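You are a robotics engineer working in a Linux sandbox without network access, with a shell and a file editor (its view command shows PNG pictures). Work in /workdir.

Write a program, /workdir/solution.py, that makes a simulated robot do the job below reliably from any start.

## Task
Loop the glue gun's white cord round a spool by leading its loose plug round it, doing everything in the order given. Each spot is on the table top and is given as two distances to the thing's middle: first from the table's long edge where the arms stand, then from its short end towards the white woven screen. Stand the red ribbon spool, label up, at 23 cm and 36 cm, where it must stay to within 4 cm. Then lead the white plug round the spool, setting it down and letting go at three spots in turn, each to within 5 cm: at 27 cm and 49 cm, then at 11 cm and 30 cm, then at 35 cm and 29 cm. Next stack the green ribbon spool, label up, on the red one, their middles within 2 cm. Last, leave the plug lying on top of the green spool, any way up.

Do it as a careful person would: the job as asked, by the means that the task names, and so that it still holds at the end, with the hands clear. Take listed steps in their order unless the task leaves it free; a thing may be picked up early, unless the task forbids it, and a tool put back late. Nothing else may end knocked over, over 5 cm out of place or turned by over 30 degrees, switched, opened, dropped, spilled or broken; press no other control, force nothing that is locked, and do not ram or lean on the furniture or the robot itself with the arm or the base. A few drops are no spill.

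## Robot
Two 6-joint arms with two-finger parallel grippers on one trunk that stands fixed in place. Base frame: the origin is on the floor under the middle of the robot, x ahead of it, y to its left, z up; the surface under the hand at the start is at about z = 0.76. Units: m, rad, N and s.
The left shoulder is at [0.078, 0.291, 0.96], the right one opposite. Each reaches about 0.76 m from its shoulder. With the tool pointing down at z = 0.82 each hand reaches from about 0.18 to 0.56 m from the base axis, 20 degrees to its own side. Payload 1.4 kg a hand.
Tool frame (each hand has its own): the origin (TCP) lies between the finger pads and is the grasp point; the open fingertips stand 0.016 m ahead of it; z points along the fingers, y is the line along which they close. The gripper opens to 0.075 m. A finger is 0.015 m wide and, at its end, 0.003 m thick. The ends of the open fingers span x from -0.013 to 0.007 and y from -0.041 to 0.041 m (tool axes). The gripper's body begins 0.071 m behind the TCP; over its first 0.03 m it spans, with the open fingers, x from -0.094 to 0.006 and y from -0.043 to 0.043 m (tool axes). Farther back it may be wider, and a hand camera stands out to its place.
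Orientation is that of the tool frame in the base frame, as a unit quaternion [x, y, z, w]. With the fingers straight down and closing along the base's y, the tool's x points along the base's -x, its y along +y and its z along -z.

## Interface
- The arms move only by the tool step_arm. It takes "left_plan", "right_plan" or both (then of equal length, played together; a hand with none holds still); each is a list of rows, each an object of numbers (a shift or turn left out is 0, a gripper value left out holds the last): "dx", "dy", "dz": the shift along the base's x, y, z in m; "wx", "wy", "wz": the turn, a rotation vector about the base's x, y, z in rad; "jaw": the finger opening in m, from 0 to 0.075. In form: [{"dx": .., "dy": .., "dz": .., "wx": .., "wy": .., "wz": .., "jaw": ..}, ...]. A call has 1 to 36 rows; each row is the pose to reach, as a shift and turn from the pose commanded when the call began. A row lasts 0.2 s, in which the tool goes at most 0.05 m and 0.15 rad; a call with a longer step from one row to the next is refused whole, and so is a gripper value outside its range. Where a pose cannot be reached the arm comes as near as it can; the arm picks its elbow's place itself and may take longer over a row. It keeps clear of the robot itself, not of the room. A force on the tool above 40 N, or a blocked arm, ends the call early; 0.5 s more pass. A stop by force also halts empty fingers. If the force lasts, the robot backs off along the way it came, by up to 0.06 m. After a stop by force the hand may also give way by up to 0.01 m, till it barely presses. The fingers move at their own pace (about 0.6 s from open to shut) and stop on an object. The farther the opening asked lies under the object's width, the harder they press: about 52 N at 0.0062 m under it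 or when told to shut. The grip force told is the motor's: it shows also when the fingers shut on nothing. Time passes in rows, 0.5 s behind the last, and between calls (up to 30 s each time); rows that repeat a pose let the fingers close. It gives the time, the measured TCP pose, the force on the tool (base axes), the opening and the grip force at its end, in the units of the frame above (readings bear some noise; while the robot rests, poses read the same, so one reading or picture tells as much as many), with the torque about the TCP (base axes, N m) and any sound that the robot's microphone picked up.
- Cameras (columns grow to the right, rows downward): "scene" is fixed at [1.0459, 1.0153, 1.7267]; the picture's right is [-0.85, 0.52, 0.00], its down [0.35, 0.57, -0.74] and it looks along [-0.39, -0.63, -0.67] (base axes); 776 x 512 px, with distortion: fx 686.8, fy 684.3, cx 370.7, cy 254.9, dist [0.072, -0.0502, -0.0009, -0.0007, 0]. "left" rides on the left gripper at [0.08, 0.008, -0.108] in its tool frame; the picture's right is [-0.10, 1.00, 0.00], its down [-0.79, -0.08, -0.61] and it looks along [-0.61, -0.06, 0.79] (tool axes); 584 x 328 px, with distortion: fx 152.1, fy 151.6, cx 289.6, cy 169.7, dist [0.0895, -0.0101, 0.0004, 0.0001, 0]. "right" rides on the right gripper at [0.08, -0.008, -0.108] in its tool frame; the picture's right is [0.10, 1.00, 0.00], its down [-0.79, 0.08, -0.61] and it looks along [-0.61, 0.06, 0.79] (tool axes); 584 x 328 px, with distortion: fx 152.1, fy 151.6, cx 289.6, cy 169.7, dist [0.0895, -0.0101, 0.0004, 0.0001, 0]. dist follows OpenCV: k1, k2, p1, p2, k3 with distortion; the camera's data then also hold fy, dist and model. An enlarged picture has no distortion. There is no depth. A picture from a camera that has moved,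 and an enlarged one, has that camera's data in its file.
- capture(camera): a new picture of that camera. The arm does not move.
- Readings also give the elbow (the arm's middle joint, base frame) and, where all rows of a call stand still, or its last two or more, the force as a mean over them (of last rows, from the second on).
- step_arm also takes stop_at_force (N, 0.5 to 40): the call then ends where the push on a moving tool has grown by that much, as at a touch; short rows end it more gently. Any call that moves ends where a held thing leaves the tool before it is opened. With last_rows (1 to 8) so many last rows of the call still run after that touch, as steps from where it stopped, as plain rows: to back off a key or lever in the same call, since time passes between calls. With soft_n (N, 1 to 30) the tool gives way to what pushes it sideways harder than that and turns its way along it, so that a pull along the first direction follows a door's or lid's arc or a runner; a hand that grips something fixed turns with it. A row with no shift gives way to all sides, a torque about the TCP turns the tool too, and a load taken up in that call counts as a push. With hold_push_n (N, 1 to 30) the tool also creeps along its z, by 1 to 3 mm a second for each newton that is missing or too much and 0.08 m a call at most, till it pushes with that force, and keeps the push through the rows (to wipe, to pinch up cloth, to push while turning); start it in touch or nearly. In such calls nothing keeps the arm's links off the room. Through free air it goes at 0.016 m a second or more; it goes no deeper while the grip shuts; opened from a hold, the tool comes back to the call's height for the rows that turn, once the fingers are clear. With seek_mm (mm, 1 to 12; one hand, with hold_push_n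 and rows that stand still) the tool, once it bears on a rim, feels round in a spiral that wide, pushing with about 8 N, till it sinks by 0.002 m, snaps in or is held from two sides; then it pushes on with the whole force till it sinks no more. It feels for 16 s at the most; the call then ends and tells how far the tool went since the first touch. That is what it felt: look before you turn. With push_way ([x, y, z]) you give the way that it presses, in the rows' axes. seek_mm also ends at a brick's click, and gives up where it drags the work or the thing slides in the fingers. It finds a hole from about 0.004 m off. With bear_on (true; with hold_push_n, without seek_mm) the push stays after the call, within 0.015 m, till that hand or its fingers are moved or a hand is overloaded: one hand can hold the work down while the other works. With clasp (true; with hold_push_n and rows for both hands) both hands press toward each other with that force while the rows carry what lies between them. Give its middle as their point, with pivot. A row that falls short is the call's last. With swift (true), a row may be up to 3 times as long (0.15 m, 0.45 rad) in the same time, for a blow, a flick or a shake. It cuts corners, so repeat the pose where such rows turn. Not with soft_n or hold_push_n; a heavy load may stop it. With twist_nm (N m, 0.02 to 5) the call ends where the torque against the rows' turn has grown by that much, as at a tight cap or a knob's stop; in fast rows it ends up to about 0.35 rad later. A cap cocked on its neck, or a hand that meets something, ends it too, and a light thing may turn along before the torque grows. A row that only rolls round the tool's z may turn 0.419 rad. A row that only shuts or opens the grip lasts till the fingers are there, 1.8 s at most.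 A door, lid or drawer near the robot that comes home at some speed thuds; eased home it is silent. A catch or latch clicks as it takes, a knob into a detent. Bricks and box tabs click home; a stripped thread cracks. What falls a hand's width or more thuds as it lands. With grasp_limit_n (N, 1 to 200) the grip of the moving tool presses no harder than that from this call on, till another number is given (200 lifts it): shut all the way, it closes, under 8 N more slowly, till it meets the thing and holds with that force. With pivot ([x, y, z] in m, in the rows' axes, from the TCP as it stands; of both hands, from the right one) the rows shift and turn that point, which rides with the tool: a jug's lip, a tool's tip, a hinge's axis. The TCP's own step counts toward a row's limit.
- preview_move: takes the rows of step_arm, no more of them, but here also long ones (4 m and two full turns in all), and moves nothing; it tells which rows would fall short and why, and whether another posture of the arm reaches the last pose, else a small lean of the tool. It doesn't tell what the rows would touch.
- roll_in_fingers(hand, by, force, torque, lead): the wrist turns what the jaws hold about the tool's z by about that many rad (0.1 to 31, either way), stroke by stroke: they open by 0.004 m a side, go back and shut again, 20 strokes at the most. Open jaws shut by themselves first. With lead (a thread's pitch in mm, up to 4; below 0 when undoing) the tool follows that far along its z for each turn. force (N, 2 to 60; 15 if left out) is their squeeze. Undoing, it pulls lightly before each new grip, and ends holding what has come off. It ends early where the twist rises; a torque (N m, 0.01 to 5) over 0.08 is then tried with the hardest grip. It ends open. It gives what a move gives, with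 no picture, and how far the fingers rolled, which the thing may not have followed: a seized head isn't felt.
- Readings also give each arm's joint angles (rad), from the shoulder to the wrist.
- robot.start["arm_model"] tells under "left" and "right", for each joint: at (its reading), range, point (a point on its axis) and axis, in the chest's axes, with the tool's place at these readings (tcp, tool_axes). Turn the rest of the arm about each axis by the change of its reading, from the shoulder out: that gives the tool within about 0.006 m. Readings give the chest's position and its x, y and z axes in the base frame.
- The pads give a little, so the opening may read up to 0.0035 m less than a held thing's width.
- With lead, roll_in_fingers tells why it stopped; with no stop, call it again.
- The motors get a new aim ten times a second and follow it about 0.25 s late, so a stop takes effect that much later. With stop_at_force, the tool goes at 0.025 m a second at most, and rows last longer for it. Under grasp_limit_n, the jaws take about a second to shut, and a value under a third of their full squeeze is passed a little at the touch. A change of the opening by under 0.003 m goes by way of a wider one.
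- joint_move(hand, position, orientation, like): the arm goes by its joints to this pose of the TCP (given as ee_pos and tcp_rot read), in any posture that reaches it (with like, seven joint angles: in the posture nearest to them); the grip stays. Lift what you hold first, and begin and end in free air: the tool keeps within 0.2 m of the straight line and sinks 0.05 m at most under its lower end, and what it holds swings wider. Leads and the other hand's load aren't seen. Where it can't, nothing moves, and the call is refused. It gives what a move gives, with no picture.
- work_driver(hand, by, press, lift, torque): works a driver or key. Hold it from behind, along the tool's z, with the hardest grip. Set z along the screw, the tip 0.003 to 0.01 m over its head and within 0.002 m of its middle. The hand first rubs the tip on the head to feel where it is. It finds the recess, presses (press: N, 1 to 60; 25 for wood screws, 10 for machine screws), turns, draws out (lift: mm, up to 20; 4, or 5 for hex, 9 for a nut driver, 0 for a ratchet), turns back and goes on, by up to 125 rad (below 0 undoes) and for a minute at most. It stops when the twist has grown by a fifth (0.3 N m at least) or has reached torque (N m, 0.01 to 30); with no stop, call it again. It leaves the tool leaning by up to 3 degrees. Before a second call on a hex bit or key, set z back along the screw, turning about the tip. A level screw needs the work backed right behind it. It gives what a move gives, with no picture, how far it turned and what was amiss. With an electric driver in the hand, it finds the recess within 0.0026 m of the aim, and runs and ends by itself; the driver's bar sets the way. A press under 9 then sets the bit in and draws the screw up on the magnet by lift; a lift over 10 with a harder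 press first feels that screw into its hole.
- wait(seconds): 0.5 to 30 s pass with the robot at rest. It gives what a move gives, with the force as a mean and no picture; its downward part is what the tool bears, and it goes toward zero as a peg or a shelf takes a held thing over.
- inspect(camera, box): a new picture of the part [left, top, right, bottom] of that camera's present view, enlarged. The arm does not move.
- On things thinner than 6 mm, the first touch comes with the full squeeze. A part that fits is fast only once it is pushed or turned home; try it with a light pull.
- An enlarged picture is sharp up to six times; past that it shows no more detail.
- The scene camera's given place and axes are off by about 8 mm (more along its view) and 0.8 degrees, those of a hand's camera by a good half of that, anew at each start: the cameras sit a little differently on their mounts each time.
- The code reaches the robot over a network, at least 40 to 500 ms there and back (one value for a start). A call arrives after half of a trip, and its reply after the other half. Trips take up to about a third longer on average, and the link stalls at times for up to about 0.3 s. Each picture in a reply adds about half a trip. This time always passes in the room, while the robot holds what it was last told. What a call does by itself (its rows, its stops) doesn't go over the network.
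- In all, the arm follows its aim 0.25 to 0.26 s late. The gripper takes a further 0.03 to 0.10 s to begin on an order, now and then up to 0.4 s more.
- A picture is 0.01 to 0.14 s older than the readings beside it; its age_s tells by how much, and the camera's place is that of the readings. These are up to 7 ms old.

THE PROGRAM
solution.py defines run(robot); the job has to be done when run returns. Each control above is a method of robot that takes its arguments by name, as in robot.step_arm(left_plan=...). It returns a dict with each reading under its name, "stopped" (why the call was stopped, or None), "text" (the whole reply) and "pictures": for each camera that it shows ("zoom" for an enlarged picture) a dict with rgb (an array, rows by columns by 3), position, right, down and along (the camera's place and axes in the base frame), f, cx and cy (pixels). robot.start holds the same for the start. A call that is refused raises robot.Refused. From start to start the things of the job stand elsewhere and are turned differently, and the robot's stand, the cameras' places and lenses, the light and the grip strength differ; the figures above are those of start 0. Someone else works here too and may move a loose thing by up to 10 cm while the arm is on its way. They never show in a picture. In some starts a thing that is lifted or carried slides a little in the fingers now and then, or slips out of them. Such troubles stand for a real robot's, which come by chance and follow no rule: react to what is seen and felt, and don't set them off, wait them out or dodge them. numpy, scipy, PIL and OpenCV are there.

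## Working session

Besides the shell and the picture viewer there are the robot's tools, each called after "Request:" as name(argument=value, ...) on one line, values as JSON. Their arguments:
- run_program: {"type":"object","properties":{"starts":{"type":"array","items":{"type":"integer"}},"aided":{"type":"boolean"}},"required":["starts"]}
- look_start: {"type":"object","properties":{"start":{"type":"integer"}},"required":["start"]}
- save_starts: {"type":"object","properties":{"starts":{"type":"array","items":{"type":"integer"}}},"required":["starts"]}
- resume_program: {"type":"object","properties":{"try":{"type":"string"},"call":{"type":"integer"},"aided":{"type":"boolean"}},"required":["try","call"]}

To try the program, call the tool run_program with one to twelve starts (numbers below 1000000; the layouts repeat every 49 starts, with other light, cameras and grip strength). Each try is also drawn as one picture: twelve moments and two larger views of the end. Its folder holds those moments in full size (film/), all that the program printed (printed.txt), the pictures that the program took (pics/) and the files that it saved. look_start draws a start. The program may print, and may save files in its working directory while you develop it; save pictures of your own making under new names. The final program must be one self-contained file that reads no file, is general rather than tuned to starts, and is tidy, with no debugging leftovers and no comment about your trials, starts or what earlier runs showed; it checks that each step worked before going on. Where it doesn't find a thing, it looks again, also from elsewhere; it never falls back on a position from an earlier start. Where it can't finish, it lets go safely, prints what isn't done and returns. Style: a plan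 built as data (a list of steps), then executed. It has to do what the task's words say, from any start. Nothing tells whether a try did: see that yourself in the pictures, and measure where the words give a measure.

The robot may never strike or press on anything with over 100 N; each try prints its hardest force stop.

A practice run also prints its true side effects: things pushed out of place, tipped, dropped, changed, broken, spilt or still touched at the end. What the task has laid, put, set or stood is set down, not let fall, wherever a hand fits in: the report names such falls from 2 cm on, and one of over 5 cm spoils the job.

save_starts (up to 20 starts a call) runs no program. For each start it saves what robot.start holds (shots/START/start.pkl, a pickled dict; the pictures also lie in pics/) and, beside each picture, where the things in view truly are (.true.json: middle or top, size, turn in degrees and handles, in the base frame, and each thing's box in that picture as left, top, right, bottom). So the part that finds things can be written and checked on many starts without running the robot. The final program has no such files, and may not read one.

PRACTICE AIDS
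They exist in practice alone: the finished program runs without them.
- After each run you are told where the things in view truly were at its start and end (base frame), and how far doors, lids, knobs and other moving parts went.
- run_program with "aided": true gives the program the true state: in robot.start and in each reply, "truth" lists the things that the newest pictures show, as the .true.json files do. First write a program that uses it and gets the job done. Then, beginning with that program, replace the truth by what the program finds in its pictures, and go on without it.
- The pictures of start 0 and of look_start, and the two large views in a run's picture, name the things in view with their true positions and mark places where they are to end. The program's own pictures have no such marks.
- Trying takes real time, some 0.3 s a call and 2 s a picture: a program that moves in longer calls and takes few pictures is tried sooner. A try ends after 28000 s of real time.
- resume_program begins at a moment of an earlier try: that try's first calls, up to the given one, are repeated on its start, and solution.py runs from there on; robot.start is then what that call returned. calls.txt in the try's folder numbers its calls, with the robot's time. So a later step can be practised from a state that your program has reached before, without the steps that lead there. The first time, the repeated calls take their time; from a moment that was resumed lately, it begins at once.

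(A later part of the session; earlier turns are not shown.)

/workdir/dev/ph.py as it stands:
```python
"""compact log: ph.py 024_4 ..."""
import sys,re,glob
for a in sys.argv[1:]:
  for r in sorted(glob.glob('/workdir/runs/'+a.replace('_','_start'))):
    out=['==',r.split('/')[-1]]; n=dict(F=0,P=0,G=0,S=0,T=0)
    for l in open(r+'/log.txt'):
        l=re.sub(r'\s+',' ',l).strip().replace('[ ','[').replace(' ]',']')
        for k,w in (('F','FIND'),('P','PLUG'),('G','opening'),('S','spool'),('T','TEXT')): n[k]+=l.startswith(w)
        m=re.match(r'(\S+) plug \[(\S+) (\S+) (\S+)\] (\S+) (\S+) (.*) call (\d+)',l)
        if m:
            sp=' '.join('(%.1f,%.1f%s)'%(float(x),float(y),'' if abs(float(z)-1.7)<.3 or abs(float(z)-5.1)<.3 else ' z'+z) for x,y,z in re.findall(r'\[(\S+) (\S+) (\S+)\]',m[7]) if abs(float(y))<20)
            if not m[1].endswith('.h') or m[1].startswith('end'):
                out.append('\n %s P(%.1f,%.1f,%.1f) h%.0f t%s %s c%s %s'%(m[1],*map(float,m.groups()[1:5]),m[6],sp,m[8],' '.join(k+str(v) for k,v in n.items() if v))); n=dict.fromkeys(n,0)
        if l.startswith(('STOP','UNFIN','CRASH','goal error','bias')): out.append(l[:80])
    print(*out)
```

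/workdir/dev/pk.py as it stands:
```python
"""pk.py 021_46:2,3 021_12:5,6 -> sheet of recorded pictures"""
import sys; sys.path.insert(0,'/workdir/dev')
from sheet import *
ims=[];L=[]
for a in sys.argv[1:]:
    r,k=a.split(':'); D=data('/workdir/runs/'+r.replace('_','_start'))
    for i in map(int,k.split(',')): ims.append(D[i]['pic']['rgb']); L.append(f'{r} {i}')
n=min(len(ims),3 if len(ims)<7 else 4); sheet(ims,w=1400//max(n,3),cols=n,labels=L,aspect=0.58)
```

Request:
run_program(starts=[65,82,95,66,72,76,61,49,97,59], aided=true)

```text
start 65: the program ran to its end; ended at 930 s after 499 calls; force stops 0; side effects: none; picture: runs/026_start65/film.png
truly, at the start (base frame, m): ribbon spool middle [0.564, 0.009, 0.777], turned -67.0 degrees; craft table far end top [0.6, 0.28, 0.76], turned 0.0 degrees; glue gun plug middle [0.715, 0.026, 0.78], turned 167.0 degrees; craft table top [0.71, -0.45, 0.76], turned 0.0 degrees; ribbon spool middle [0.336, -0.073, 0.777], turned 7.0 degrees; small wooden block middle [0.3, -0.28, 0.765], turned 0.0 degrees; small wooden block middle [0.38, -0.28, 0.765], turned 0.0 degrees; small wooden block middle [0.46, -0.28, 0.765], turned 0.0 degrees; craft adhesive tube middle [0.57, -0.18, 0.771], turned 90.0 degrees; adhesive tube cap middle [0.632, -0.18, 0.779], turned 90.0 degrees; small wooden block middle [0.5, -0.36, 0.765], turned 0.0 degrees; candle holder middle [0.368, -0.456, 0.822], turned 0.0 degrees; wooden plaque middle [0.6, -0.28, 0.767], turned 0.0 degrees; round glass plate middle [0.37, -0.46, 0.762], turned 0.0 degrees
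truly, at the end (base frame, m): ribbon spool middle [0.405, 0.22, 0.777], turned -53.0 degrees; craft table far end top [0.6, 0.28, 0.76], turned 0.0 degrees; glue gun plug middle [0.479, 0.173, 0.78], turned 155.0 degrees; craft table top [0.71, -0.45, 0.76], turned 0.0 degrees; ribbon spool middle [0.45, 0.19, 0.795], turned 68.0 degrees; candle holder middle [0.368, -0.456, 0.822], turned 0.0 degrees; round glass plate middle [0.37, -0.46, 0.762], turned 0.0 degrees; small wooden block middle [0.3, -0.28, 0.765], turned 0.0 degrees; small wooden block middle [0.38, -0.28, 0.765], turned 0.0 degrees; small wooden block middle [0.46, -0.28, 0.765], turned 0.0 degrees; small wooden block middle [0.5, -0.36, 0.765], turned 0.0 degrees; wooden slat middle [0.287, -0.77, 0.773], turned 90.0 degrees; wooden slat middle [0.336, -0.77, 0.773], turned 90.0 degrees; wooden slat middle [0.387, -0.77, 0.773], turned 90.0 degrees; square base board middle [0.595, -0.42, 0.766], turned 0.0 degrees
truly, parts that move: loaded glue stick slides from 0 (shut) to 134 (open) mm: 0 at the start, 0 to 0 on the way, 0 at the end; glue gun stand turns from 0 (shut) to 120 (open) degrees: -0 at the start, -0 to -0 on the way, -0 at the end; glue gun trigger turns from 0 (shut) to 20 (open) degrees: -0 at the start, -0 to -0 on the way, -0 at the end; glue gun switch slides from 0 (shut) to 9 (open) mm: 9 at the start, 9 to 9 on the way, 9 at the end
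UNFINISHED the green spool was not found

start 82: the program ran to its end; ended at 766 s after 367 calls; force stops 0; side effects: none; picture: runs/026_start82/film.png
truly, at the start (base frame, m): ribbon spool middle [0.513, -0.041, 0.777], turned -51.0 degrees; craft table far end top [0.6, 0.23, 0.76], turned 0.0 degrees; glue gun plug middle [0.679, -0.016, 0.78], turned 24.0 degrees; craft table top [0.71, -0.5, 0.76], turned 0.0 degrees; ribbon spool middle [0.401, -0.076, 0.777], turned -118.0 degrees; small wooden block middle [0.3, -0.33, 0.765], turned 0.0 degrees; small wooden block middle [0.38, -0.33, 0.765], turned 0.0 degrees; small wooden block middle [0.46, -0.33, 0.765], turned 0.0 degrees; craft adhesive tube middle [0.57, -0.23, 0.771], turned 90.0 degrees; adhesive tube cap middle [0.632, -0.23, 0.779], turned 90.0 degrees; small wooden block middle [0.5, -0.41, 0.765], turned 0.0 degrees; wooden plaque middle [0.6, -0.33, 0.767], turned 0.0 degrees; candle holder middle [0.368, -0.506, 0.822], turned 0.0 degrees
truly, at the end (base frame, m): ribbon spool middle [0.474, 0.098, 0.777], turned -40.0 degrees; craft table far end top [0.6, 0.23, 0.76], turned 0.0 degrees; glue gun plug middle [0.491, 0.095, 0.846], turned -1.0 degrees; craft table top [0.71, -0.5, 0.76], turned 0.0 degrees; ribbon spool middle [0.479, 0.093, 0.811], turned -95.0 degrees; candle holder middle [0.368, -0.506, 0.822], turned 0.0 degrees; small wooden block middle [0.3, -0.33, 0.765], turned 0.0 degrees; round glass plate middle [0.37, -0.51, 0.762], turned 0.0 degrees; small wooden block middle [0.38, -0.33, 0.765], turned 0.0 degrees; small wooden block middle [0.46, -0.33, 0.765], turned 0.0 degrees; small wooden block middle [0.5, -0.41, 0.765],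 turned 0.0 degrees; front screen wing middle [0.044, 0.812, 0.847], turned to 0.0 degrees (shut 0.0, open 80.0); wooden slat middle [0.287, -0.82, 0.773], turned 90.0 degrees; square base board middle [0.595, -0.47, 0.766], turned 0.0 degrees
truly, parts that move: front screen wing turns from 0 (shut) to 80 (open) degrees: 0 at the start, 0 to 0 on the way, 0 at the end; glue gun stand turns from 0 (shut) to 120 (open) degrees: -0 at the start, -0 to -0 on the way, -0 at the end; glue gun trigger turns from 0 (shut) to 20 (open) degrees: -0 at the start, -0 to -0 on the way, -0 at the end; loaded glue stick slides from 0 (shut) to 134 (open) mm: 0 at the start, 0 to 0 on the way, 0 at the end

start 95: the program ran to its end; ended at 718 s after 343 calls; force stops 0; side effects: none; picture: runs/026_start95/film.png
truly, at the start (base frame, m): ribbon spool middle [0.454, -0.065, 0.777], turned 169.0 degrees; craft table far end top [0.55, 0.23, 0.76], turned 0.0 degrees; glue gun plug middle [0.539, -0.005, 0.78], turned -172.0 degrees; craft table top [0.66, -0.5, 0.76], turned 0.0 degrees; ribbon spool middle [0.369, -0.222, 0.777], turned 136.0 degrees; small wooden block middle [0.33, -0.33, 0.765], turned 0.0 degrees; small wooden block middle [0.41, -0.33, 0.765], turned 0.0 degrees; small wooden block middle [0.25, -0.33, 0.765], turned 0.0 degrees; craft adhesive tube middle [0.52, -0.23, 0.771], turned 90.0 degrees; adhesive tube cap middle [0.582, -0.23, 0.779], turned 90.0 degrees; small wooden block middle [0.45, -0.41, 0.765], turned 0.0 degrees; wooden plaque middle [0.55, -0.33, 0.767], turned 0.0 degrees; candle holder middle [0.318, -0.506, 0.822], turned 0.0 degrees; round glass plate middle [0.32, -0.51, 0.762], turned 0.0 degrees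; square base board middle [0.545, -0.47, 0.766], turned 0.0 degrees; wooden slat middle [0.723, -0.13, 0.773], turned 90.0 degrees
truly, at the end (base frame, m): ribbon spool middle [0.43, 0.073, 0.777], turned -174.0 degrees; craft table far end top [0.55, 0.23, 0.76], turned 0.0 degrees; glue gun plug middle [0.426, 0.083, 0.846], turned -172.0 degrees; craft table top [0.66, -0.5, 0.76], turned 0.0 degrees; ribbon spool middle [0.43, 0.072, 0.811], turned 177.0 degrees; candle holder middle [0.318, -0.506, 0.822], turned 0.0 degrees; round glass plate middle [0.32, -0.51, 0.762], turned 0.0 degrees; small wooden block middle [0.25, -0.33, 0.765], turned 0.0 degrees; small wooden block middle [0.33, -0.33, 0.765], turned 0.0 degrees; small wooden block middle [0.41, -0.33, 0.765], turned 0.0 degrees; small wooden block middle [0.45, -0.41, 0.765], turned 0.0 degrees; square base board middle [0.545, -0.47, 0.766], turned 0.0 degrees; wooden plaque middle [0.55, -0.33, 0.767], turned 0.0 degrees; wooden slat middle [0.237, -0.82, 0.773], turned 90.0 degrees; craft adhesive tube middle [0.52, -0.23, 0.771], turned 90.0 degrees; wooden slat middle [0.286, -0.82, 0.773], turned 90.0 degrees
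truly, parts that move: loaded glue stick slides from 0 (shut) to 134 (open) mm: 0 at the start, 0 to 0 on the way, 0 at the end; glue gun stand turns from 0 (shut) to 120 (open) degrees: -0 at the start, -0 to -0 on the way, -0 at the end; glue gun trigger turns from 0 (shut) to 20 (open) degrees: -0 at the start, -0 to -0 on the way, -0 at the end; front screen wing turns from 0 (shut) to 80 (open) degrees: 0 at the start, 0 to 0 on the way, 0 at the end

start 66: the program ran to its end; ended at 660 s after 332 calls; force stops 0; side effects: none; picture: runs/026_start66/film.png
truly, at the start (base frame, m): ribbon spool middle [0.541, -0.031, 0.777], turned -70.0 degrees; craft table far end top [0.6, 0.23, 0.76], turned 0.0 degrees; glue gun plug middle [0.725, -0.005, 0.78], turned -110.0 degrees; craft table top [0.71, -0.5, 0.76], turned 0.0 degrees; ribbon spool middle [0.439, -0.094, 0.777], turned -90.0 degrees; small wooden block middle [0.3, -0.33, 0.765], turned 0.0 degrees; small wooden block middle [0.38, -0.33, 0.765], turned 0.0 degrees; small wooden block middle [0.46, -0.33, 0.765], turned 0.0 degrees; craft adhesive tube middle [0.57, -0.23, 0.771], turned 90.0 degrees; adhesive tube cap middle [0.632, -0.23, 0.779], turned 90.0 degrees; small wooden block middle [0.5, -0.41, 0.765], turned 0.0 degrees; candle holder middle [0.368, -0.506, 0.822], turned 0.0 degrees; wooden plaque middle [0.6, -0.33, 0.767], turned 0.0 degrees; round glass plate middle [0.37, -0.51, 0.762], turned 0.0 degrees
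truly, at the end (base frame, m): ribbon spool middle [0.473, 0.087, 0.777], turned -56.0 degrees; craft table far end top [0.6, 0.23, 0.76], turned 0.0 degrees; glue gun plug middle [0.728, -0.048, 0.78], turned -91.0 degrees; craft table top [0.71, -0.5, 0.76], turned 0.0 degrees; ribbon spool middle [0.481, 0.376, 0.777], turned -22.0 degrees; candle holder middle [0.368, -0.506, 0.822], turned 0.0 degrees; small wooden block middle [0.3, -0.33, 0.765], turned 0.0 degrees; round glass plate middle [0.37, -0.51, 0.762], turned 0.0 degrees; small wooden block middle [0.38, -0.33, 0.765], turned 0.0 degrees; small wooden block middle [0.46, -0.33, 0.765], turned 0.0 degrees; small wooden block middle [0.5, -0.41, 0.765], turned 0.0 degrees; front screen wing middle [0.044, 0.812, 0.847], turned to 0.0 degrees (shut 0.0, open 80.0); wooden slat middle [0.287, -0.82, 0.773], turned 90.0 degrees
truly, parts that move: front screen wing turns from 0 (shut) to 80 (open) degrees: 0 at the start, 0 to 0 on the way, 0 at the end; glue gun stand turns from 0 (shut) to 120 (open) degrees: -0 at the start, -0 to -0 on the way, -0 at the end; glue gun trigger turns from 0 (shut) to 20 (open) degrees: -0 at the start, -0 to -0 on the way, -0 at the end; loaded glue stick slides from 0 (shut) to 134 (open) mm: 0 at the start, 0 to 0 on the way, 0 at the end
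UNFINISHED the plug would not stay at its spot

start 72: the program ran to its end; ended at 761 s after 431 calls; force stops 0; side effects: none; picture: runs/026_start72/film.png
truly, at the start (base frame, m): ribbon spool middle [0.57, -0.011, 0.777], turned 100.0 degrees; craft table far end top [0.6, 0.28, 0.76], turned 0.0 degrees; glue gun plug middle [0.71, 0.029, 0.78], turned -123.0 degrees; craft table top [0.71, -0.45, 0.76], turned 0.0 degrees; ribbon spool middle [0.371, -0.102, 0.777], turned 173.0 degrees; small wooden block middle [0.3, -0.28, 0.765], turned 0.0 degrees; small wooden block middle [0.38, -0.28, 0.765], turned 0.0 degrees; small wooden block middle [0.46, -0.28, 0.765], turned 0.0 degrees; craft adhesive tube middle [0.57, -0.18, 0.771], turned 90.0 degrees; adhesive tube cap middle [0.632, -0.18, 0.779], turned 90.0 degrees; small wooden block middle [0.5, -0.36, 0.765], turned 0.0 degrees; wooden plaque middle [0.6, -0.28, 0.767], turned 0.0 degrees; candle holder middle [0.368, -0.456, 0.822], turned 0.0 degrees; round glass plate middle [0.37, -0.46, 0.762], turned 0.0 degrees
truly, at the end (base frame, m): ribbon spool middle [0.476, 0.126, 0.777], turned 82.0 degrees; craft table far end top [0.6, 0.28, 0.76], turned 0.0 degrees; glue gun plug middle [0.46, 0.135, 0.847], turned -111.0 degrees; craft table top [0.71, -0.45, 0.76], turned 0.0 degrees; ribbon spool middle [0.478, 0.125, 0.811], turned -158.0 degrees; candle holder middle [0.368, -0.456, 0.822], turned 0.0 degrees; round glass plate middle [0.37, -0.46, 0.762], turned 0.0 degrees; small wooden block middle [0.3, -0.28, 0.765], turned 0.0 degrees; small wooden block middle [0.38, -0.28, 0.765], turned 0.0 degrees; small wooden block middle [0.46, -0.28,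 0.765], turned 0.0 degrees; small wooden block middle [0.5, -0.36, 0.765], turned 0.0 degrees; wooden slat middle [0.287, -0.77, 0.773], turned 90.0 degrees; wooden slat middle [0.336, -0.77, 0.773], turned 90.0 degrees; wooden slat middle [0.387, -0.77, 0.773], turned 90.0 degrees; square base board middle [0.595, -0.42, 0.766], turned 0.0 degrees
truly, parts that move: loaded glue stick slides from 0 (shut) to 134 (open) mm: 0 at the start, 0 to 0 on the way, 0 at the end; glue gun stand turns from 0 (shut) to 120 (open) degrees: -0 at the start, -0 to -0 on the way, -0 at the end; glue gun trigger turns from 0 (shut) to 20 (open) degrees: -0 at the start, -0 to -0 on the way, -0 at the end

start 76: the program ran to its end; ended at 720 s after 394 calls; force stops 0; side effects: none; picture: runs/026_start76/film.png
truly, at the start (base frame, m): ribbon spool middle [0.551, -0.043, 0.777], turned 8.0 degrees; craft table far end top [0.6, 0.28, 0.76], turned 0.0 degrees; glue gun plug middle [0.701, -0.018, 0.78], turned 157.0 degrees; craft table top [0.71, -0.45, 0.76], turned 0.0 degrees; ribbon spool middle [0.447, -0.069, 0.777], turned 159.0 degrees; candle holder middle [0.368, -0.456, 0.822], turned 0.0 degrees; round glass plate middle [0.37, -0.46, 0.762], turned 0.0 degrees; small wooden block middle [0.3, -0.28, 0.765], turned 0.0 degrees; small wooden block middle [0.38, -0.28, 0.765], turned 0.0 degrees; small wooden block middle [0.5, -0.36, 0.765], turned 0.0 degrees; small wooden block middle [0.46, -0.28, 0.765], turned 0.0 degrees; wooden slat middle [0.287, -0.77, 0.773], turned 90.0 degrees; wooden slat middle [0.336, -0.77, 0.773], turned 90.0 degrees; square base board middle [0.595, -0.42, 0.766], turned 0.0 degrees; wooden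 slat middle [0.387, -0.77, 0.773], turned 90.0 degrees; paint brush middle [0.612, -0.55, 0.767], turned -17.0 degrees
truly, at the end (base frame, m): ribbon spool middle [0.469, 0.135, 0.777], turned 22.0 degrees; craft table far end top [0.6, 0.28, 0.76], turned 0.0 degrees; glue gun plug middle [0.46, 0.132, 0.844], turned 160.0 degrees; craft table top [0.71, -0.45, 0.76], turned 0.0 degrees; ribbon spool middle [0.47, 0.134, 0.811], turned -174.0 degrees; candle holder middle [0.368, -0.456, 0.822], turned 0.0 degrees; round glass plate middle [0.37, -0.46, 0.762], turned 0.0 degrees; small wooden block middle [0.3, -0.28, 0.765], turned 0.0 degrees; small wooden block middle [0.38, -0.28, 0.765], turned 0.0 degrees; small wooden block middle [0.46, -0.28, 0.765], turned 0.0 degrees; small wooden block middle [0.5, -0.36, 0.765], turned 0.0 degrees; wooden slat middle [0.287, -0.77, 0.773], turned 90.0 degrees; wooden slat middle [0.336, -0.77, 0.773], turned 90.0 degrees; wooden slat middle [0.387, -0.77, 0.773], turned 90.0 degrees; square base board middle [0.595, -0.42, 0.766], turned 0.0 degrees
truly, parts that move: glue gun stand turns from 0 (shut) to 120 (open) degrees: -0 at the start, -0 to -0 on the way, -0 at the end; loaded glue stick slides from 0 (shut) to 134 (open) mm: 0 at the start, 0 to 0 on the way, 0 at the end; glue gun trigger turns from 0 (shut) to 20 (open) degrees: -0 at the start, -0 to -0 on the way, -0 at the end

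start 61: the program ran to its end; ended at 622 s after 340 calls; force stops 0; side effects: none; picture: runs/026_start61/film.png
truly, at the start (base frame, m): ribbon spool middle [0.472, -0.045, 0.777], turned -101.0 degrees; craft table far end top [0.55, 0.23, 0.76], turned 0.0 degrees; glue gun plug middle [0.641, -0.007, 0.78], turned -8.0 degrees; craft table top [0.66, -0.5, 0.76], turned 0.0 degrees; ribbon spool middle [0.34, -0.15, 0.777], turned -117.0 degrees; small wooden block middle [0.33, -0.33, 0.765], turned 0.0 degrees; small wooden block middle [0.25, -0.33, 0.765], turned 0.0 degrees; craft adhesive tube middle [0.52, -0.23, 0.771], turned 90.0 degrees; small wooden block middle [0.41, -0.33, 0.765], turned 0.0 degrees; adhesive tube cap middle [0.582, -0.23, 0.779], turned 90.0 degrees; wooden plaque middle [0.55, -0.33, 0.767], turned 0.0 degrees; small wooden block middle [0.45, -0.41, 0.765], turned 0.0 degrees; candle holder middle [0.318, -0.506, 0.822], turned 0.0 degrees; round glass plate middle [0.32, -0.51, 0.762], turned 0.0 degrees
truly, at the end (base frame, m): ribbon spool middle [0.434, 0.091, 0.777], turned -86.0 degrees; craft table far end top [0.55, 0.23, 0.76], turned 0.0 degrees; glue gun plug middle [0.424, 0.082, 0.846], turned -37.0 degrees; craft table top [0.66, -0.5, 0.76], turned 0.0 degrees; ribbon spool middle [0.435, 0.089, 0.811], turned -86.0 degrees; candle holder middle [0.318, -0.506, 0.822], turned 0.0 degrees; small wooden block middle [0.25, -0.33, 0.765], turned 0.0 degrees; round glass plate middle [0.32, -0.51, 0.762], turned 0.0 degrees; small wooden block middle [0.33, -0.33, 0.765], turned 0.0 degrees; small wooden block middle [0.41, -0.33, 0.765], turned 0.0 degrees; small wooden block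 middle [0.45, -0.41, 0.765], turned 0.0 degrees; square base board middle [0.545, -0.47, 0.766], turned 0.0 degrees; wooden plaque middle [0.55, -0.33, 0.767], turned 0.0 degrees; craft adhesive tube middle [0.52, -0.23, 0.771], turned 90.0 degrees; wooden slat middle [0.237, -0.82, 0.773], turned 90.0 degrees; wooden slat middle [0.286, -0.82, 0.773], turned 90.0 degrees
truly, parts that move: glue gun stand turns from 0 (shut) to 120 (open) degrees: -0 at the start, -0 to -0 on the way, -0 at the end; glue gun trigger turns from 0 (shut) to 20 (open) degrees: -0 at the start, -0 to -0 on the way, -0 at the end; loaded glue stick slides from 0 (shut) to 134 (open) mm: 0 at the start, 0 to 0 on the way, 0 at the end; glue gun switch slides from 0 (shut) to 9 (open) mm: 9 at the start, 9 to 9 on the way, 9 at the end; front screen wing turns from 0 (shut) to 80 (open) degrees: 0 at the start, 0 to 0 on the way, 0 at the end

start 49: the program ran to its end; ended at 611 s after 330 calls; force stops 0; side effects: none; picture: runs/026_start49/film.png
truly, at the start (base frame, m): ribbon spool middle [0.499, -0.042, 0.777], turned 89.0 degrees; craft table far end top [0.55, 0.23, 0.76], turned 0.0 degrees; glue gun plug middle [0.61, -0.019, 0.78], turned 156.0 degrees; craft table top [0.66, -0.5, 0.76], turned 0.0 degrees; ribbon spool middle [0.334, -0.108, 0.777], turned 39.0 degrees; small wooden block middle [0.33, -0.33, 0.765], turned 0.0 degrees; small wooden block middle [0.25, -0.33, 0.765], turned 0.0 degrees; small wooden block middle [0.41, -0.33, 0.765], turned 0.0 degrees; craft adhesive tube middle [0.52, -0.23, 0.771], turned 90.0 degrees; adhesive tube cap middle [0.582, -0.23, 0.779], turned 90.0 degrees; wooden plaque middle [0.55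, -0.33, 0.767], turned 0.0 degrees; small wooden block middle [0.45, -0.41, 0.765], turned 0.0 degrees; candle holder middle [0.318, -0.506, 0.822], turned 0.0 degrees; round glass plate middle [0.32, -0.51, 0.762], turned 0.0 degrees
truly, at the end (base frame, m): ribbon spool middle [0.424, 0.097, 0.777], turned 105.0 degrees; craft table far end top [0.55, 0.23, 0.76], turned 0.0 degrees; glue gun plug middle [0.417, 0.096, 0.843], turned 133.0 degrees; craft table top [0.66, -0.5, 0.76], turned 0.0 degrees; ribbon spool middle [0.429, 0.097, 0.811], turned 65.0 degrees; candle holder middle [0.318, -0.506, 0.822], turned 0.0 degrees; small wooden block middle [0.25, -0.33, 0.765], turned 0.0 degrees; round glass plate middle [0.32, -0.51, 0.762], turned 0.0 degrees; small wooden block middle [0.33, -0.33, 0.765], turned 0.0 degrees; small wooden block middle [0.41, -0.33, 0.765], turned 0.0 degrees; small wooden block middle [0.45, -0.41, 0.765], turned 0.0 degrees; square base board middle [0.545, -0.47, 0.766], turned 0.0 degrees; wooden plaque middle [0.55, -0.33, 0.767], turned 0.0 degrees; craft adhesive tube middle [0.52, -0.23, 0.771], turned 90.0 degrees; wooden slat middle [0.237, -0.82, 0.773], turned 90.0 degrees; wooden slat middle [0.286, -0.82, 0.773], turned 90.0 degrees
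truly, parts that move: glue gun trigger turns from 0 (shut) to 20 (open) degrees: -0 at the start, -0 to -0 on the way, -0 at the end; glue gun stand turns from 0 (shut) to 120 (open) degrees: -0 at the start, -0 to -0 on the way, -0 at the end; loaded glue stick slides from 0 (shut) to 134 (open) mm: 0 at the start, 0 to 0 on the way, 0 at the end

start 97: the program ran to its end; ended at 657 s after 384 calls; force stops 0; side effects: none; picture: runs/026_start97/film.png
truly, at the start (base frame, m): ribbon spool middle [0.502, -0.005, 0.777], turned -158.0 degrees; craft table far end top [0.55, 0.28, 0.76], turned 0.0 degrees; glue gun plug middle [0.646, 0.033, 0.78], turned -146.0 degrees; craft table top [0.66, -0.45, 0.76], turned 0.0 degrees; ribbon spool middle [0.299, -0.159, 0.777], turned -121.0 degrees; small wooden block middle [0.33, -0.28, 0.765], turned 0.0 degrees; small wooden block middle [0.25, -0.28, 0.765], turned 0.0 degrees; small wooden block middle [0.41, -0.28, 0.765], turned 0.0 degrees; craft adhesive tube middle [0.52, -0.18, 0.771], turned 90.0 degrees; adhesive tube cap middle [0.582, -0.18, 0.779], turned 90.0 degrees; small wooden block middle [0.45, -0.36, 0.765], turned 0.0 degrees; wooden plaque middle [0.55, -0.28, 0.767], turned 0.0 degrees; candle holder middle [0.318, -0.456, 0.822], turned 0.0 degrees; round glass plate middle [0.32, -0.46, 0.762], turned 0.0 degrees; square base board middle [0.545, -0.42, 0.766], turned 0.0 degrees
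truly, at the end (base frame, m): ribbon spool middle [0.425, 0.136, 0.777], turned -148.0 degrees; craft table far end top [0.55, 0.28, 0.76], turned 0.0 degrees; glue gun plug middle [0.433, 0.123, 0.843], turned -137.0 degrees; craft table top [0.66, -0.45, 0.76], turned 0.0 degrees; ribbon spool middle [0.427, 0.133, 0.811], turned -86.0 degrees; candle holder middle [0.318, -0.456, 0.822], turned 0.0 degrees; round glass plate middle [0.32, -0.46, 0.762], turned 0.0 degrees; small wooden block middle [0.25, -0.28, 0.765], turned 0.0 degrees; small wooden block middle [0.33, -0.28, 0.765], turned 0.0 degrees; small wooden block middle [0.45, -0.36, 0.765], turned 0.0 degrees; small wooden block middle [0.41, -0.28, 0.765], turned 0.0 degrees; wooden slat middle [0.237, -0.77, 0.773], turned 90.0 degrees; wooden slat middle [0.286, -0.77, 0.773], turned 90.0 degrees; square base board middle [0.545, -0.42, 0.766], turned 0.0 degrees; wooden slat middle [0.337, -0.77, 0.773], turned 90.0 degrees; paint brush middle [0.562, -0.55, 0.767], turned -17.0 degrees
truly, parts that move: glue gun stand turns from 0 (shut) to 120 (open) degrees: -0 at the start, -0 to -0 on the way, -0 at the end; glue gun trigger turns from 0 (shut) to 20 (open) degrees: -0 at the start, -0 to -0 on the way, -0 at the end; loaded glue stick slides from 0 (shut) to 134 (open) mm: 0 at the start, 0 to 0 on the way, 0 at the end; glue gun switch slides from 0 (shut) to 9 (open) mm: 9 at the start, 9 to 9 on the way, 9 at the end

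start 59: the program ran to its end; ended at 987 s after 565 calls; force stops 0; side effects: none; picture: runs/026_start59/film.png
truly, at the start (base frame, m): ribbon spool middle [0.467, -0.124, 0.777], turned 130.0 degrees; craft table far end top [0.5, 0.18, 0.76], turned 0.0 degrees; glue gun plug middle [0.614, -0.102, 0.78], turned -78.0 degrees; craft table top [0.61, -0.55, 0.76], turned 0.0 degrees; ribbon spool middle [0.331, -0.146, 0.777], turned 69.0 degrees; craft adhesive tube middle [0.47, -0.28, 0.771], turned 90.0 degrees; small wooden block middle [0.28, -0.38, 0.765], turned 0.0 degrees; small wooden block middle [0.36, -0.38, 0.765], turned 0.0 degrees; adhesive tube cap middle [0.532, -0.28, 0.779], turned 90.0 degrees; small wooden block middle [0.2, -0.38, 0.765], turned 0.0 degrees; wooden plaque middle [0.5, -0.38, 0.767], turned 0.0 degrees; small wooden block middle [0.4, -0.46, 0.765], turned 0.0 degrees
truly, at the end (base frame, m): ribbon spool middle [0.393, 0.031, 0.777], turned 152.0 degrees; craft table far end top [0.5, 0.18, 0.76], turned 0.0 degrees; glue gun plug middle [0.406, 0.031, 0.848], turned 11.0 degrees; craft table top [0.61, -0.55, 0.76], turned 0.0 degrees; ribbon spool middle [0.396, 0.033, 0.811], turned -52.0 degrees; candle holder middle [0.268, -0.556, 0.822], turned 0.0 degrees; small wooden block middle [0.2, -0.38, 0.765], turned 0.0 degrees; small wooden block middle [0.28, -0.38, 0.765], turned 0.0 degrees; round glass plate middle [0.27, -0.56, 0.762], turned 0.0 degrees; small wooden block middle [0.36, -0.38, 0.765], turned 0.0 degrees; small wooden block middle [0.4, -0.46, 0.765], turned 0.0 degrees; square base board middle [0.495, -0.52, 0.766], turned 0.0 degrees; wooden plaque middle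 [0.5, -0.38, 0.767], turned 0.0 degrees; craft adhesive tube middle [0.47, -0.28, 0.771], turned 90.0 degrees; adhesive tube cap middle [0.532, -0.28, 0.779], turned 90.0 degrees; paint brush middle [0.512, -0.65, 0.767], turned -17.0 degrees
truly, parts that move: front screen wing turns from 0 (shut) to 80 (open) degrees: 0 at the start, 0 to 0 on the way, 0 at the end; glue gun stand turns from 0 (shut) to 120 (open) degrees: -0 at the start, -0 to -0 on the way, -0 at the end; glue gun trigger turns from 0 (shut) to 20 (open) degrees: -0 at the start, -0 to -0 on the way, -0 at the end; loaded glue stick slides from 0 (shut) to 134 (open) mm: 0 at the start, 0 to 0 on the way, 0 at the end; glue gun switch slides from 0 (shut) to 9 (open) mm: 9 at the start, 9 to 9 on the way, 9 at the end
```

```bash
cd /workdir; python3 dev/ph.py 026_65 026_66 026_59 026_72 026_76 026_97; grep "STEP lay" -A60 runs/026_start65/log.txt | grep -v "heights" | cut -c1-140 | head -44
```

```text
== 026_start65 goal error [-0.4 1. 0.] bias [0.0036 -0.0057 0.] [-0.0036 0.0057 0.] 
 red P(23.5,-11.4,2.0) h-103 t0 (0.7,0.4) c114 F2 P2 G3 S15 
 s1 P(2.3,-12.8,2.0) h-99 t19 (0.7,0.4) c182 F5 P5 G1 
 s2 P(-13.0,6.7,2.0) h-123 t19 (0.7,0.4) c222 F1 P1 G1 
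 s3 P(13.1,8.8,2.0) h-133 t27 (0.7,0.4) c272 F2 P2 G1 
 stacked P(13.1,8.8,2.0) h-133 t27 (0.0,0.8) (0.4,0.8) c324 G2 S10 
 end.h P(0.8,2.1,8.6) h-125 t27 (0.0,0.8) (0.4,0.9) c362 G1 S1 UNFINISHED the green spool was not found 
 end P(-0.1,3.3,2.0) h-115 t18 (-7.5,8.0) (-3.0,5.0 z3.5) c499 F10 P8 G1 S26
== 026_start66 goal error [-0.5 -0.1 0.] bias [-0.0042 0.0065 0.] [0.0042 -0.0065 0.] 
 red P(24.5,-9.5,2.0) h-20 t3 (-0.7,-0.3) c105 F2 P2 G3 S13 STOP step_arm stopped in row 8 (right hand): the held thing left the tool; the c STOP step_arm stopped in row 5 (right hand): the held thing left the tool; the c UNFINISHED the plug would not stay at its spot 
 end P(24.8,-13.8,2.0) h-1 t3 (-0.7,-0.3) c332 F14 P12 G6 T5
== 026_start59 goal error [0.7 -0.4 0.] bias [-0.0045 0.0035 0.] [0.0045 -0.0035 0.] 
 red P(23.4,-14.2,2.0) h12 t0 (1.2,-0.9) c116 F1 P1 G3 S16 T1 
 s1 P(5.7,-13.2,1.8) h47 t65 (1.2,-0.9) c206 F3 P3 G2 
 s2 P(-11.5,4.1,1.8) h88 t90 (1.2,-0.9) c246 F1 P1 G1 
 s3 P(13.1,6.5,1.5) h-9 t80 (1.2,-0.9) c346 F3 P3 G2 
 stacked P(13.1,6.5,1.5) h-9 t80 (1.2,-0.9) (1.5,-0.6) c499 G4 S42 
 end.h P(1.9,-0.5,8.3) h174 t91 (1.3,-0.9) (1.6,-0.7) c538 G1 S1 
 end P(2.6,-0.9,8.8) h101 t90 (1.3,-0.9) (1.6,-0.7) c565 F4 P3 S3
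== 026_start72 goal error [-0.3 -0.2 0.] bias [-0.0028 -0.0073 0.] [0.0028 0.0073 0.] 
 red P(23.0,-11.1,2.0) h-33 t0 (-0.4,-1.1) c120 F2 P2 G3 S14 
 s1 P(5.0,-16.0,2.0) h-11 t8 (-4.2,-0.8) c172 F2 P2 G1 
 s2 P(-12.4,4.6,2.0) h-32 t6 (-3.5,-1.3) c219 F1 P1 G1 
 s3 P(13.9,5.9,2.0) h-41 t8 (-3.5,-1.3) c266 F1 P1 G1 
 stacked P(13.9,5.9,2.0) h-41 t8 (-0.5,-1.4) (-0.3,-1.5) c318 G2 S11 
 end.h P(0.3,-1.5,8.8) h-33 t10 (-0.4,-1.4) (-0.3,-1.5) c355 G1 S1 
 end.h P(-2.0,-0.4,8.7) h-20 t24 (-0.4,-1.4) (-0.2,-1.5) c404 F4 P4 G1 S4 
 end P(-2.0,-0.5,8.7) h-21 t24 (-0.4,-1.4) (-0.2,-1.5) c431 F4 P4 S3
== 026_start76 goal error [-0.2 -0.5 0.] bias [-0.0023 0.0025 0.] [0.0023 -0.0025 0.] 
 red P(22.1,-15.8,2.0) h-113 t9 (-1.0,-0.5) c116 F1 P1 G3 S14 
 s1 P(3.2,-14.1,2.0) h-126 t17 (-1.0,-0.5) c159 F2 P2 G1 
 s2 P(-11.8,5.8,2.0) h-150 t15 (-1.0,-0.5) c200 F1 P1 G1 
 s3 P(14.0,7.6,2.0) h-144 t18 (-1.0,-0.5) c253 F2 P2 G1 
 stacked P(14.0,7.6,2.0) h-144 t18 (-1.0,-0.5) (-1.0,-0.6) c289 G1 S8 
 end.h P(1.6,1.7,7.6) h-147 t21 (-1.0,-0.5) (-0.9,-0.6) c320 G1 S1 
 end.h P(-1.5,0.3,8.9) h-119 t3 (-1.1,-0.5) (-1.0,-0.6) c367 F4 P4 G1 S4 
 end P(-2.0,-0.8,8.4) h-110 t47 (-1.1,-0.5) (-1.0,-0.6) c394 F4 P4 S3
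== 026_start97 goal error [-0.9 0.1 0.] bias [0.0001 -0.0068 0.] [-0.0001 0.0068 0.] 
 red P(21.6,-10.7,2.0) h-56 t0 (-0.5,-0.5) c114 F2 P2 G3 S15 
 s1 P(2.7,-14.9,1.9) h-35 t19 (-0.5,-0.5) c161 F2 P2 G1 
 s2 P(-13.2,6.3,2.0) h-61 t18 (-0.5,-0.5) c206 F1 P1 G1 
 s3 P(10.4,6.5,2.0) h-59 t8 (-0.5,-0.4) c290 F2 P2 G2 
 stacked P(10.4,6.5,2.0) h-59 t8 (-0.5,-0.4) (-0.4,-0.7) c321 G1 S7 
 end.h P(-0.5,-0.9,8.8) h-53 t11 (-0.5,-0.4) (-0.4,-0.7) c357 G1 S1 
 end P(0.3,-1.7,8.3) h-47 t44 (-0.5,-0.4) (-0.3,-0.7) c384 F4 P4 S3
STEP lay the plug on the green spool call 324
  plan left 1.0278 [17.  6. 11. -0.]
  plan right 11.2288 [46. 17. -0. -0.]
   spool green l [0.4 0.9 6.9] 1.34 err [0.  0.1 0.1] i 80 call 327
   TRACK 0.96 [14.1 10.1  1.8] -127/-31/23 el48 | [13.1  8.8  2. ] -133.0 27 i 81 call 330
  down -0.003 0.0004 -0.0128
   TRACK 0.57 [13.2  9.8  2.6] -128/-27/16 el34 | [13.1  8.8  2. ] -133.0 27 i 82 call 342
  opening 0.0296 [-0.0053  0.0007 -0.0058] level 0.002
   INHAND grip [-0.2 -0.3  0.6] -125.0 28 0.0296 i 83
   WAY 0 l [ 6.7  9.9 17.9] off [ 6.  -0.9  0.7] 4 0.0296
   WAY 1 l [ 6.8  9.8 18.3] off [ 6.6 -1.1  0.2] 5 0.0296
   WAY 2 l [-6.4  4.5 21.3] off [-0.4 -0.   0.3] 0 0.0296
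   WAY 3 l [-0.2  1.8 12.8] off [ 0.2 -0.2 -0.2] 0 0.0296
   WAY 4 l [ 0.1  1.7 12.1] off [-0.1 -0.1 -0.6] 1 0.0296
   INHAND over [-0.6 -0.3  0.3] -125.0 27 0.0296 i 84
  down -0.0104 0.001 -0.0092
   INHAND down [-0.7 -0.4  0.4] -125.0 27 0.0296 i 85
   HELD [0.1 1.7 8.8] 0.03
end.h plug [0.8 2.1 8.6] -125.0 27 [0.  0.8 1.7] [0.4 0.9 5.1] call 362 t 636.0
   FIND 0.26 [-1.6 -4.1  2.4] -51/-14/-54 el65 | [-0.2 -0.1  8.3] -122.0 59 i 87 call 368
   FIND 0.21 [-0.5 -1.1  8. ] 50/21/7 el66 | [-0.2 -0.1  8.3] -122.0 59 i 87 call 368
   PLUG none i 88
   PLUG none i 88
   FIND 0.29 [ 3.3 -7.7  0.6] 75/-6/-41 el49 | [-0.2 -0.1  8.3] -122.0 59 i 89 call 374
   FIND 0.15 [-0.2 -1.4  7.8] -50/-16/51 el50 | [-0.2 -0.1  8.3] -122.0 59 i 89 call 374
   PLUG none i 90
   PLUG 0.26 [-0.8 -1.1  8.1] -120/-49/-1 el78 | [-0.2 -0.1  8.3] -122.0 59 i 90 call 377
   spool green l [1.  0.6 7.5] 0.82 err [-0.1  0.   0.7] i 91 call 380
   spool green l [0.3 0.8 7.9] 0.98 err [-0.8  0.2  1.1] i 92 call 383
   FOOT [-0.5  0.   0. ] [0.1 0.7 3.4] [1.1 0.6 6.8] i 93
   FIND 0.33 [-1.8 -3.2  2.8] -140/-47/-20 el70 | [-0.2 -0.1  8.3] -122.0 59 i 94 call 387
   FIND 0.22 [-0.5 -0.9  8.8] 48/24/11 el72 | [-0.2 -0.1  8.3] -122.0 59 i 94 call 387
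   PLUG -0.06 [-0.4 -2.5  3. ] -133/-45/-13 el70 | [-0.2 -0.1  8.3] -122.0 59 i 95 call 390
   PLUG none i 95
   spool green l [0.4 0.1 7.2] 0.83 err [-0.7 -0.5  0.4] i 96 call 391
  on top? [-0.0077 -0.0258 -0.0412] 0.76
   spool green l [1.  0.6 7.4] 0.85 err [-0.1  0.   0.6] i 97 call 394
  plan left 0.853 [-11.  17.   6.  -9.]
  plan right 1.3511 [-46.  17.  -0.  -0.]
   spool green l [0.7 0.3 6.7] 0.84 err [-0.4 -0.3 -0.1] i 98 call 397
   TRACK 0.11 [-2.2 -2.2  3. ] -121/-58/3 el73 | [-0.2 -0.1  8.3] -122.0 59 i 99 call 400
   spool green l [1.1 0.6 7.4] 0.83 err [0.  0.  0.6] i 100 call 403
   spool green l [0.3 0.9 7.8] 0.99 err [-0.8  0.3  1. ] i 101 call 406
   FOOT [-0.5  0.   0. ] [0.1 0.7 3.4] [1.1 0.6 6.8] i 102
```

```bash
cd /workdir && grep "STEP lay" -A75 runs/026_start65/log.txt | grep -v "heights" | cut -c1-140 | sed -n 45,62p; python3 dev/pk.py 026_65:87,88,89,90,94,95,83,84
```

```text
   FIND 0.18 [-2.4 -2.8  2.9] 157/-29/12 el69 | [-0.2 -0.1  8.3] -122.0 59 i 103 call 410
   FIND 0.11 [-1.2 -1.3  6.6] 40/17/24 el70 | [-0.2 -0.1  8.3] -122.0 59 i 103 call 410
   PLUG none i 104
   FIND 0.19 [-1.8 -2.9  3.9] -99/-44/23 el68 | [-0.2 -0.1  8.3] -122.0 59 i 105 call 416
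   FIND 0.04 [-0.9 -0.6  9.8] 40/32/-66 el69 | [-0.2 -0.1  8.3] -122.0 59 i 105 call 416
   PLUG -0.05 [ 0.6 -1.8  3.6] -110/-59/20 el56 | [-0.2 -0.1  8.3] -122.0 59 i 106 call 419
  plan left 2.214 [-17.  17.  -0.  -0.]
  plan right 2.1094 [-52.  17.   6.  -0.]
   spool green l [0.8 0.6 6.9] 0.86 err [-0.3  0.   0.1] i 107 call 422
   TRACK 0.17 [-2.5 -0.9  4.4] -96/-56/27 el75 | [-0.2 -0.1  8.3] -122.0 59 i 108 call 424
  down -0.0061 0.0015 -0.0118
   TRACK -0.21 [-1.8  0.7  4. ] -110/-43/40 el76 | [5.2 0.1 3.5] -147.0 36 i 109 call 434
  opening 0.0044 [-0.0022 -0.0005 -0.0005] level -0.0011
   spool green l None 0.56 err i 110 call 442
   spool green l None 0.56 err i 110 call 442
   spool green l None 0.56 err i 112 call 444
   spool green l None 0.56 err i 112 call 444
   spool green l None 0.56 err i 115 call 448
```

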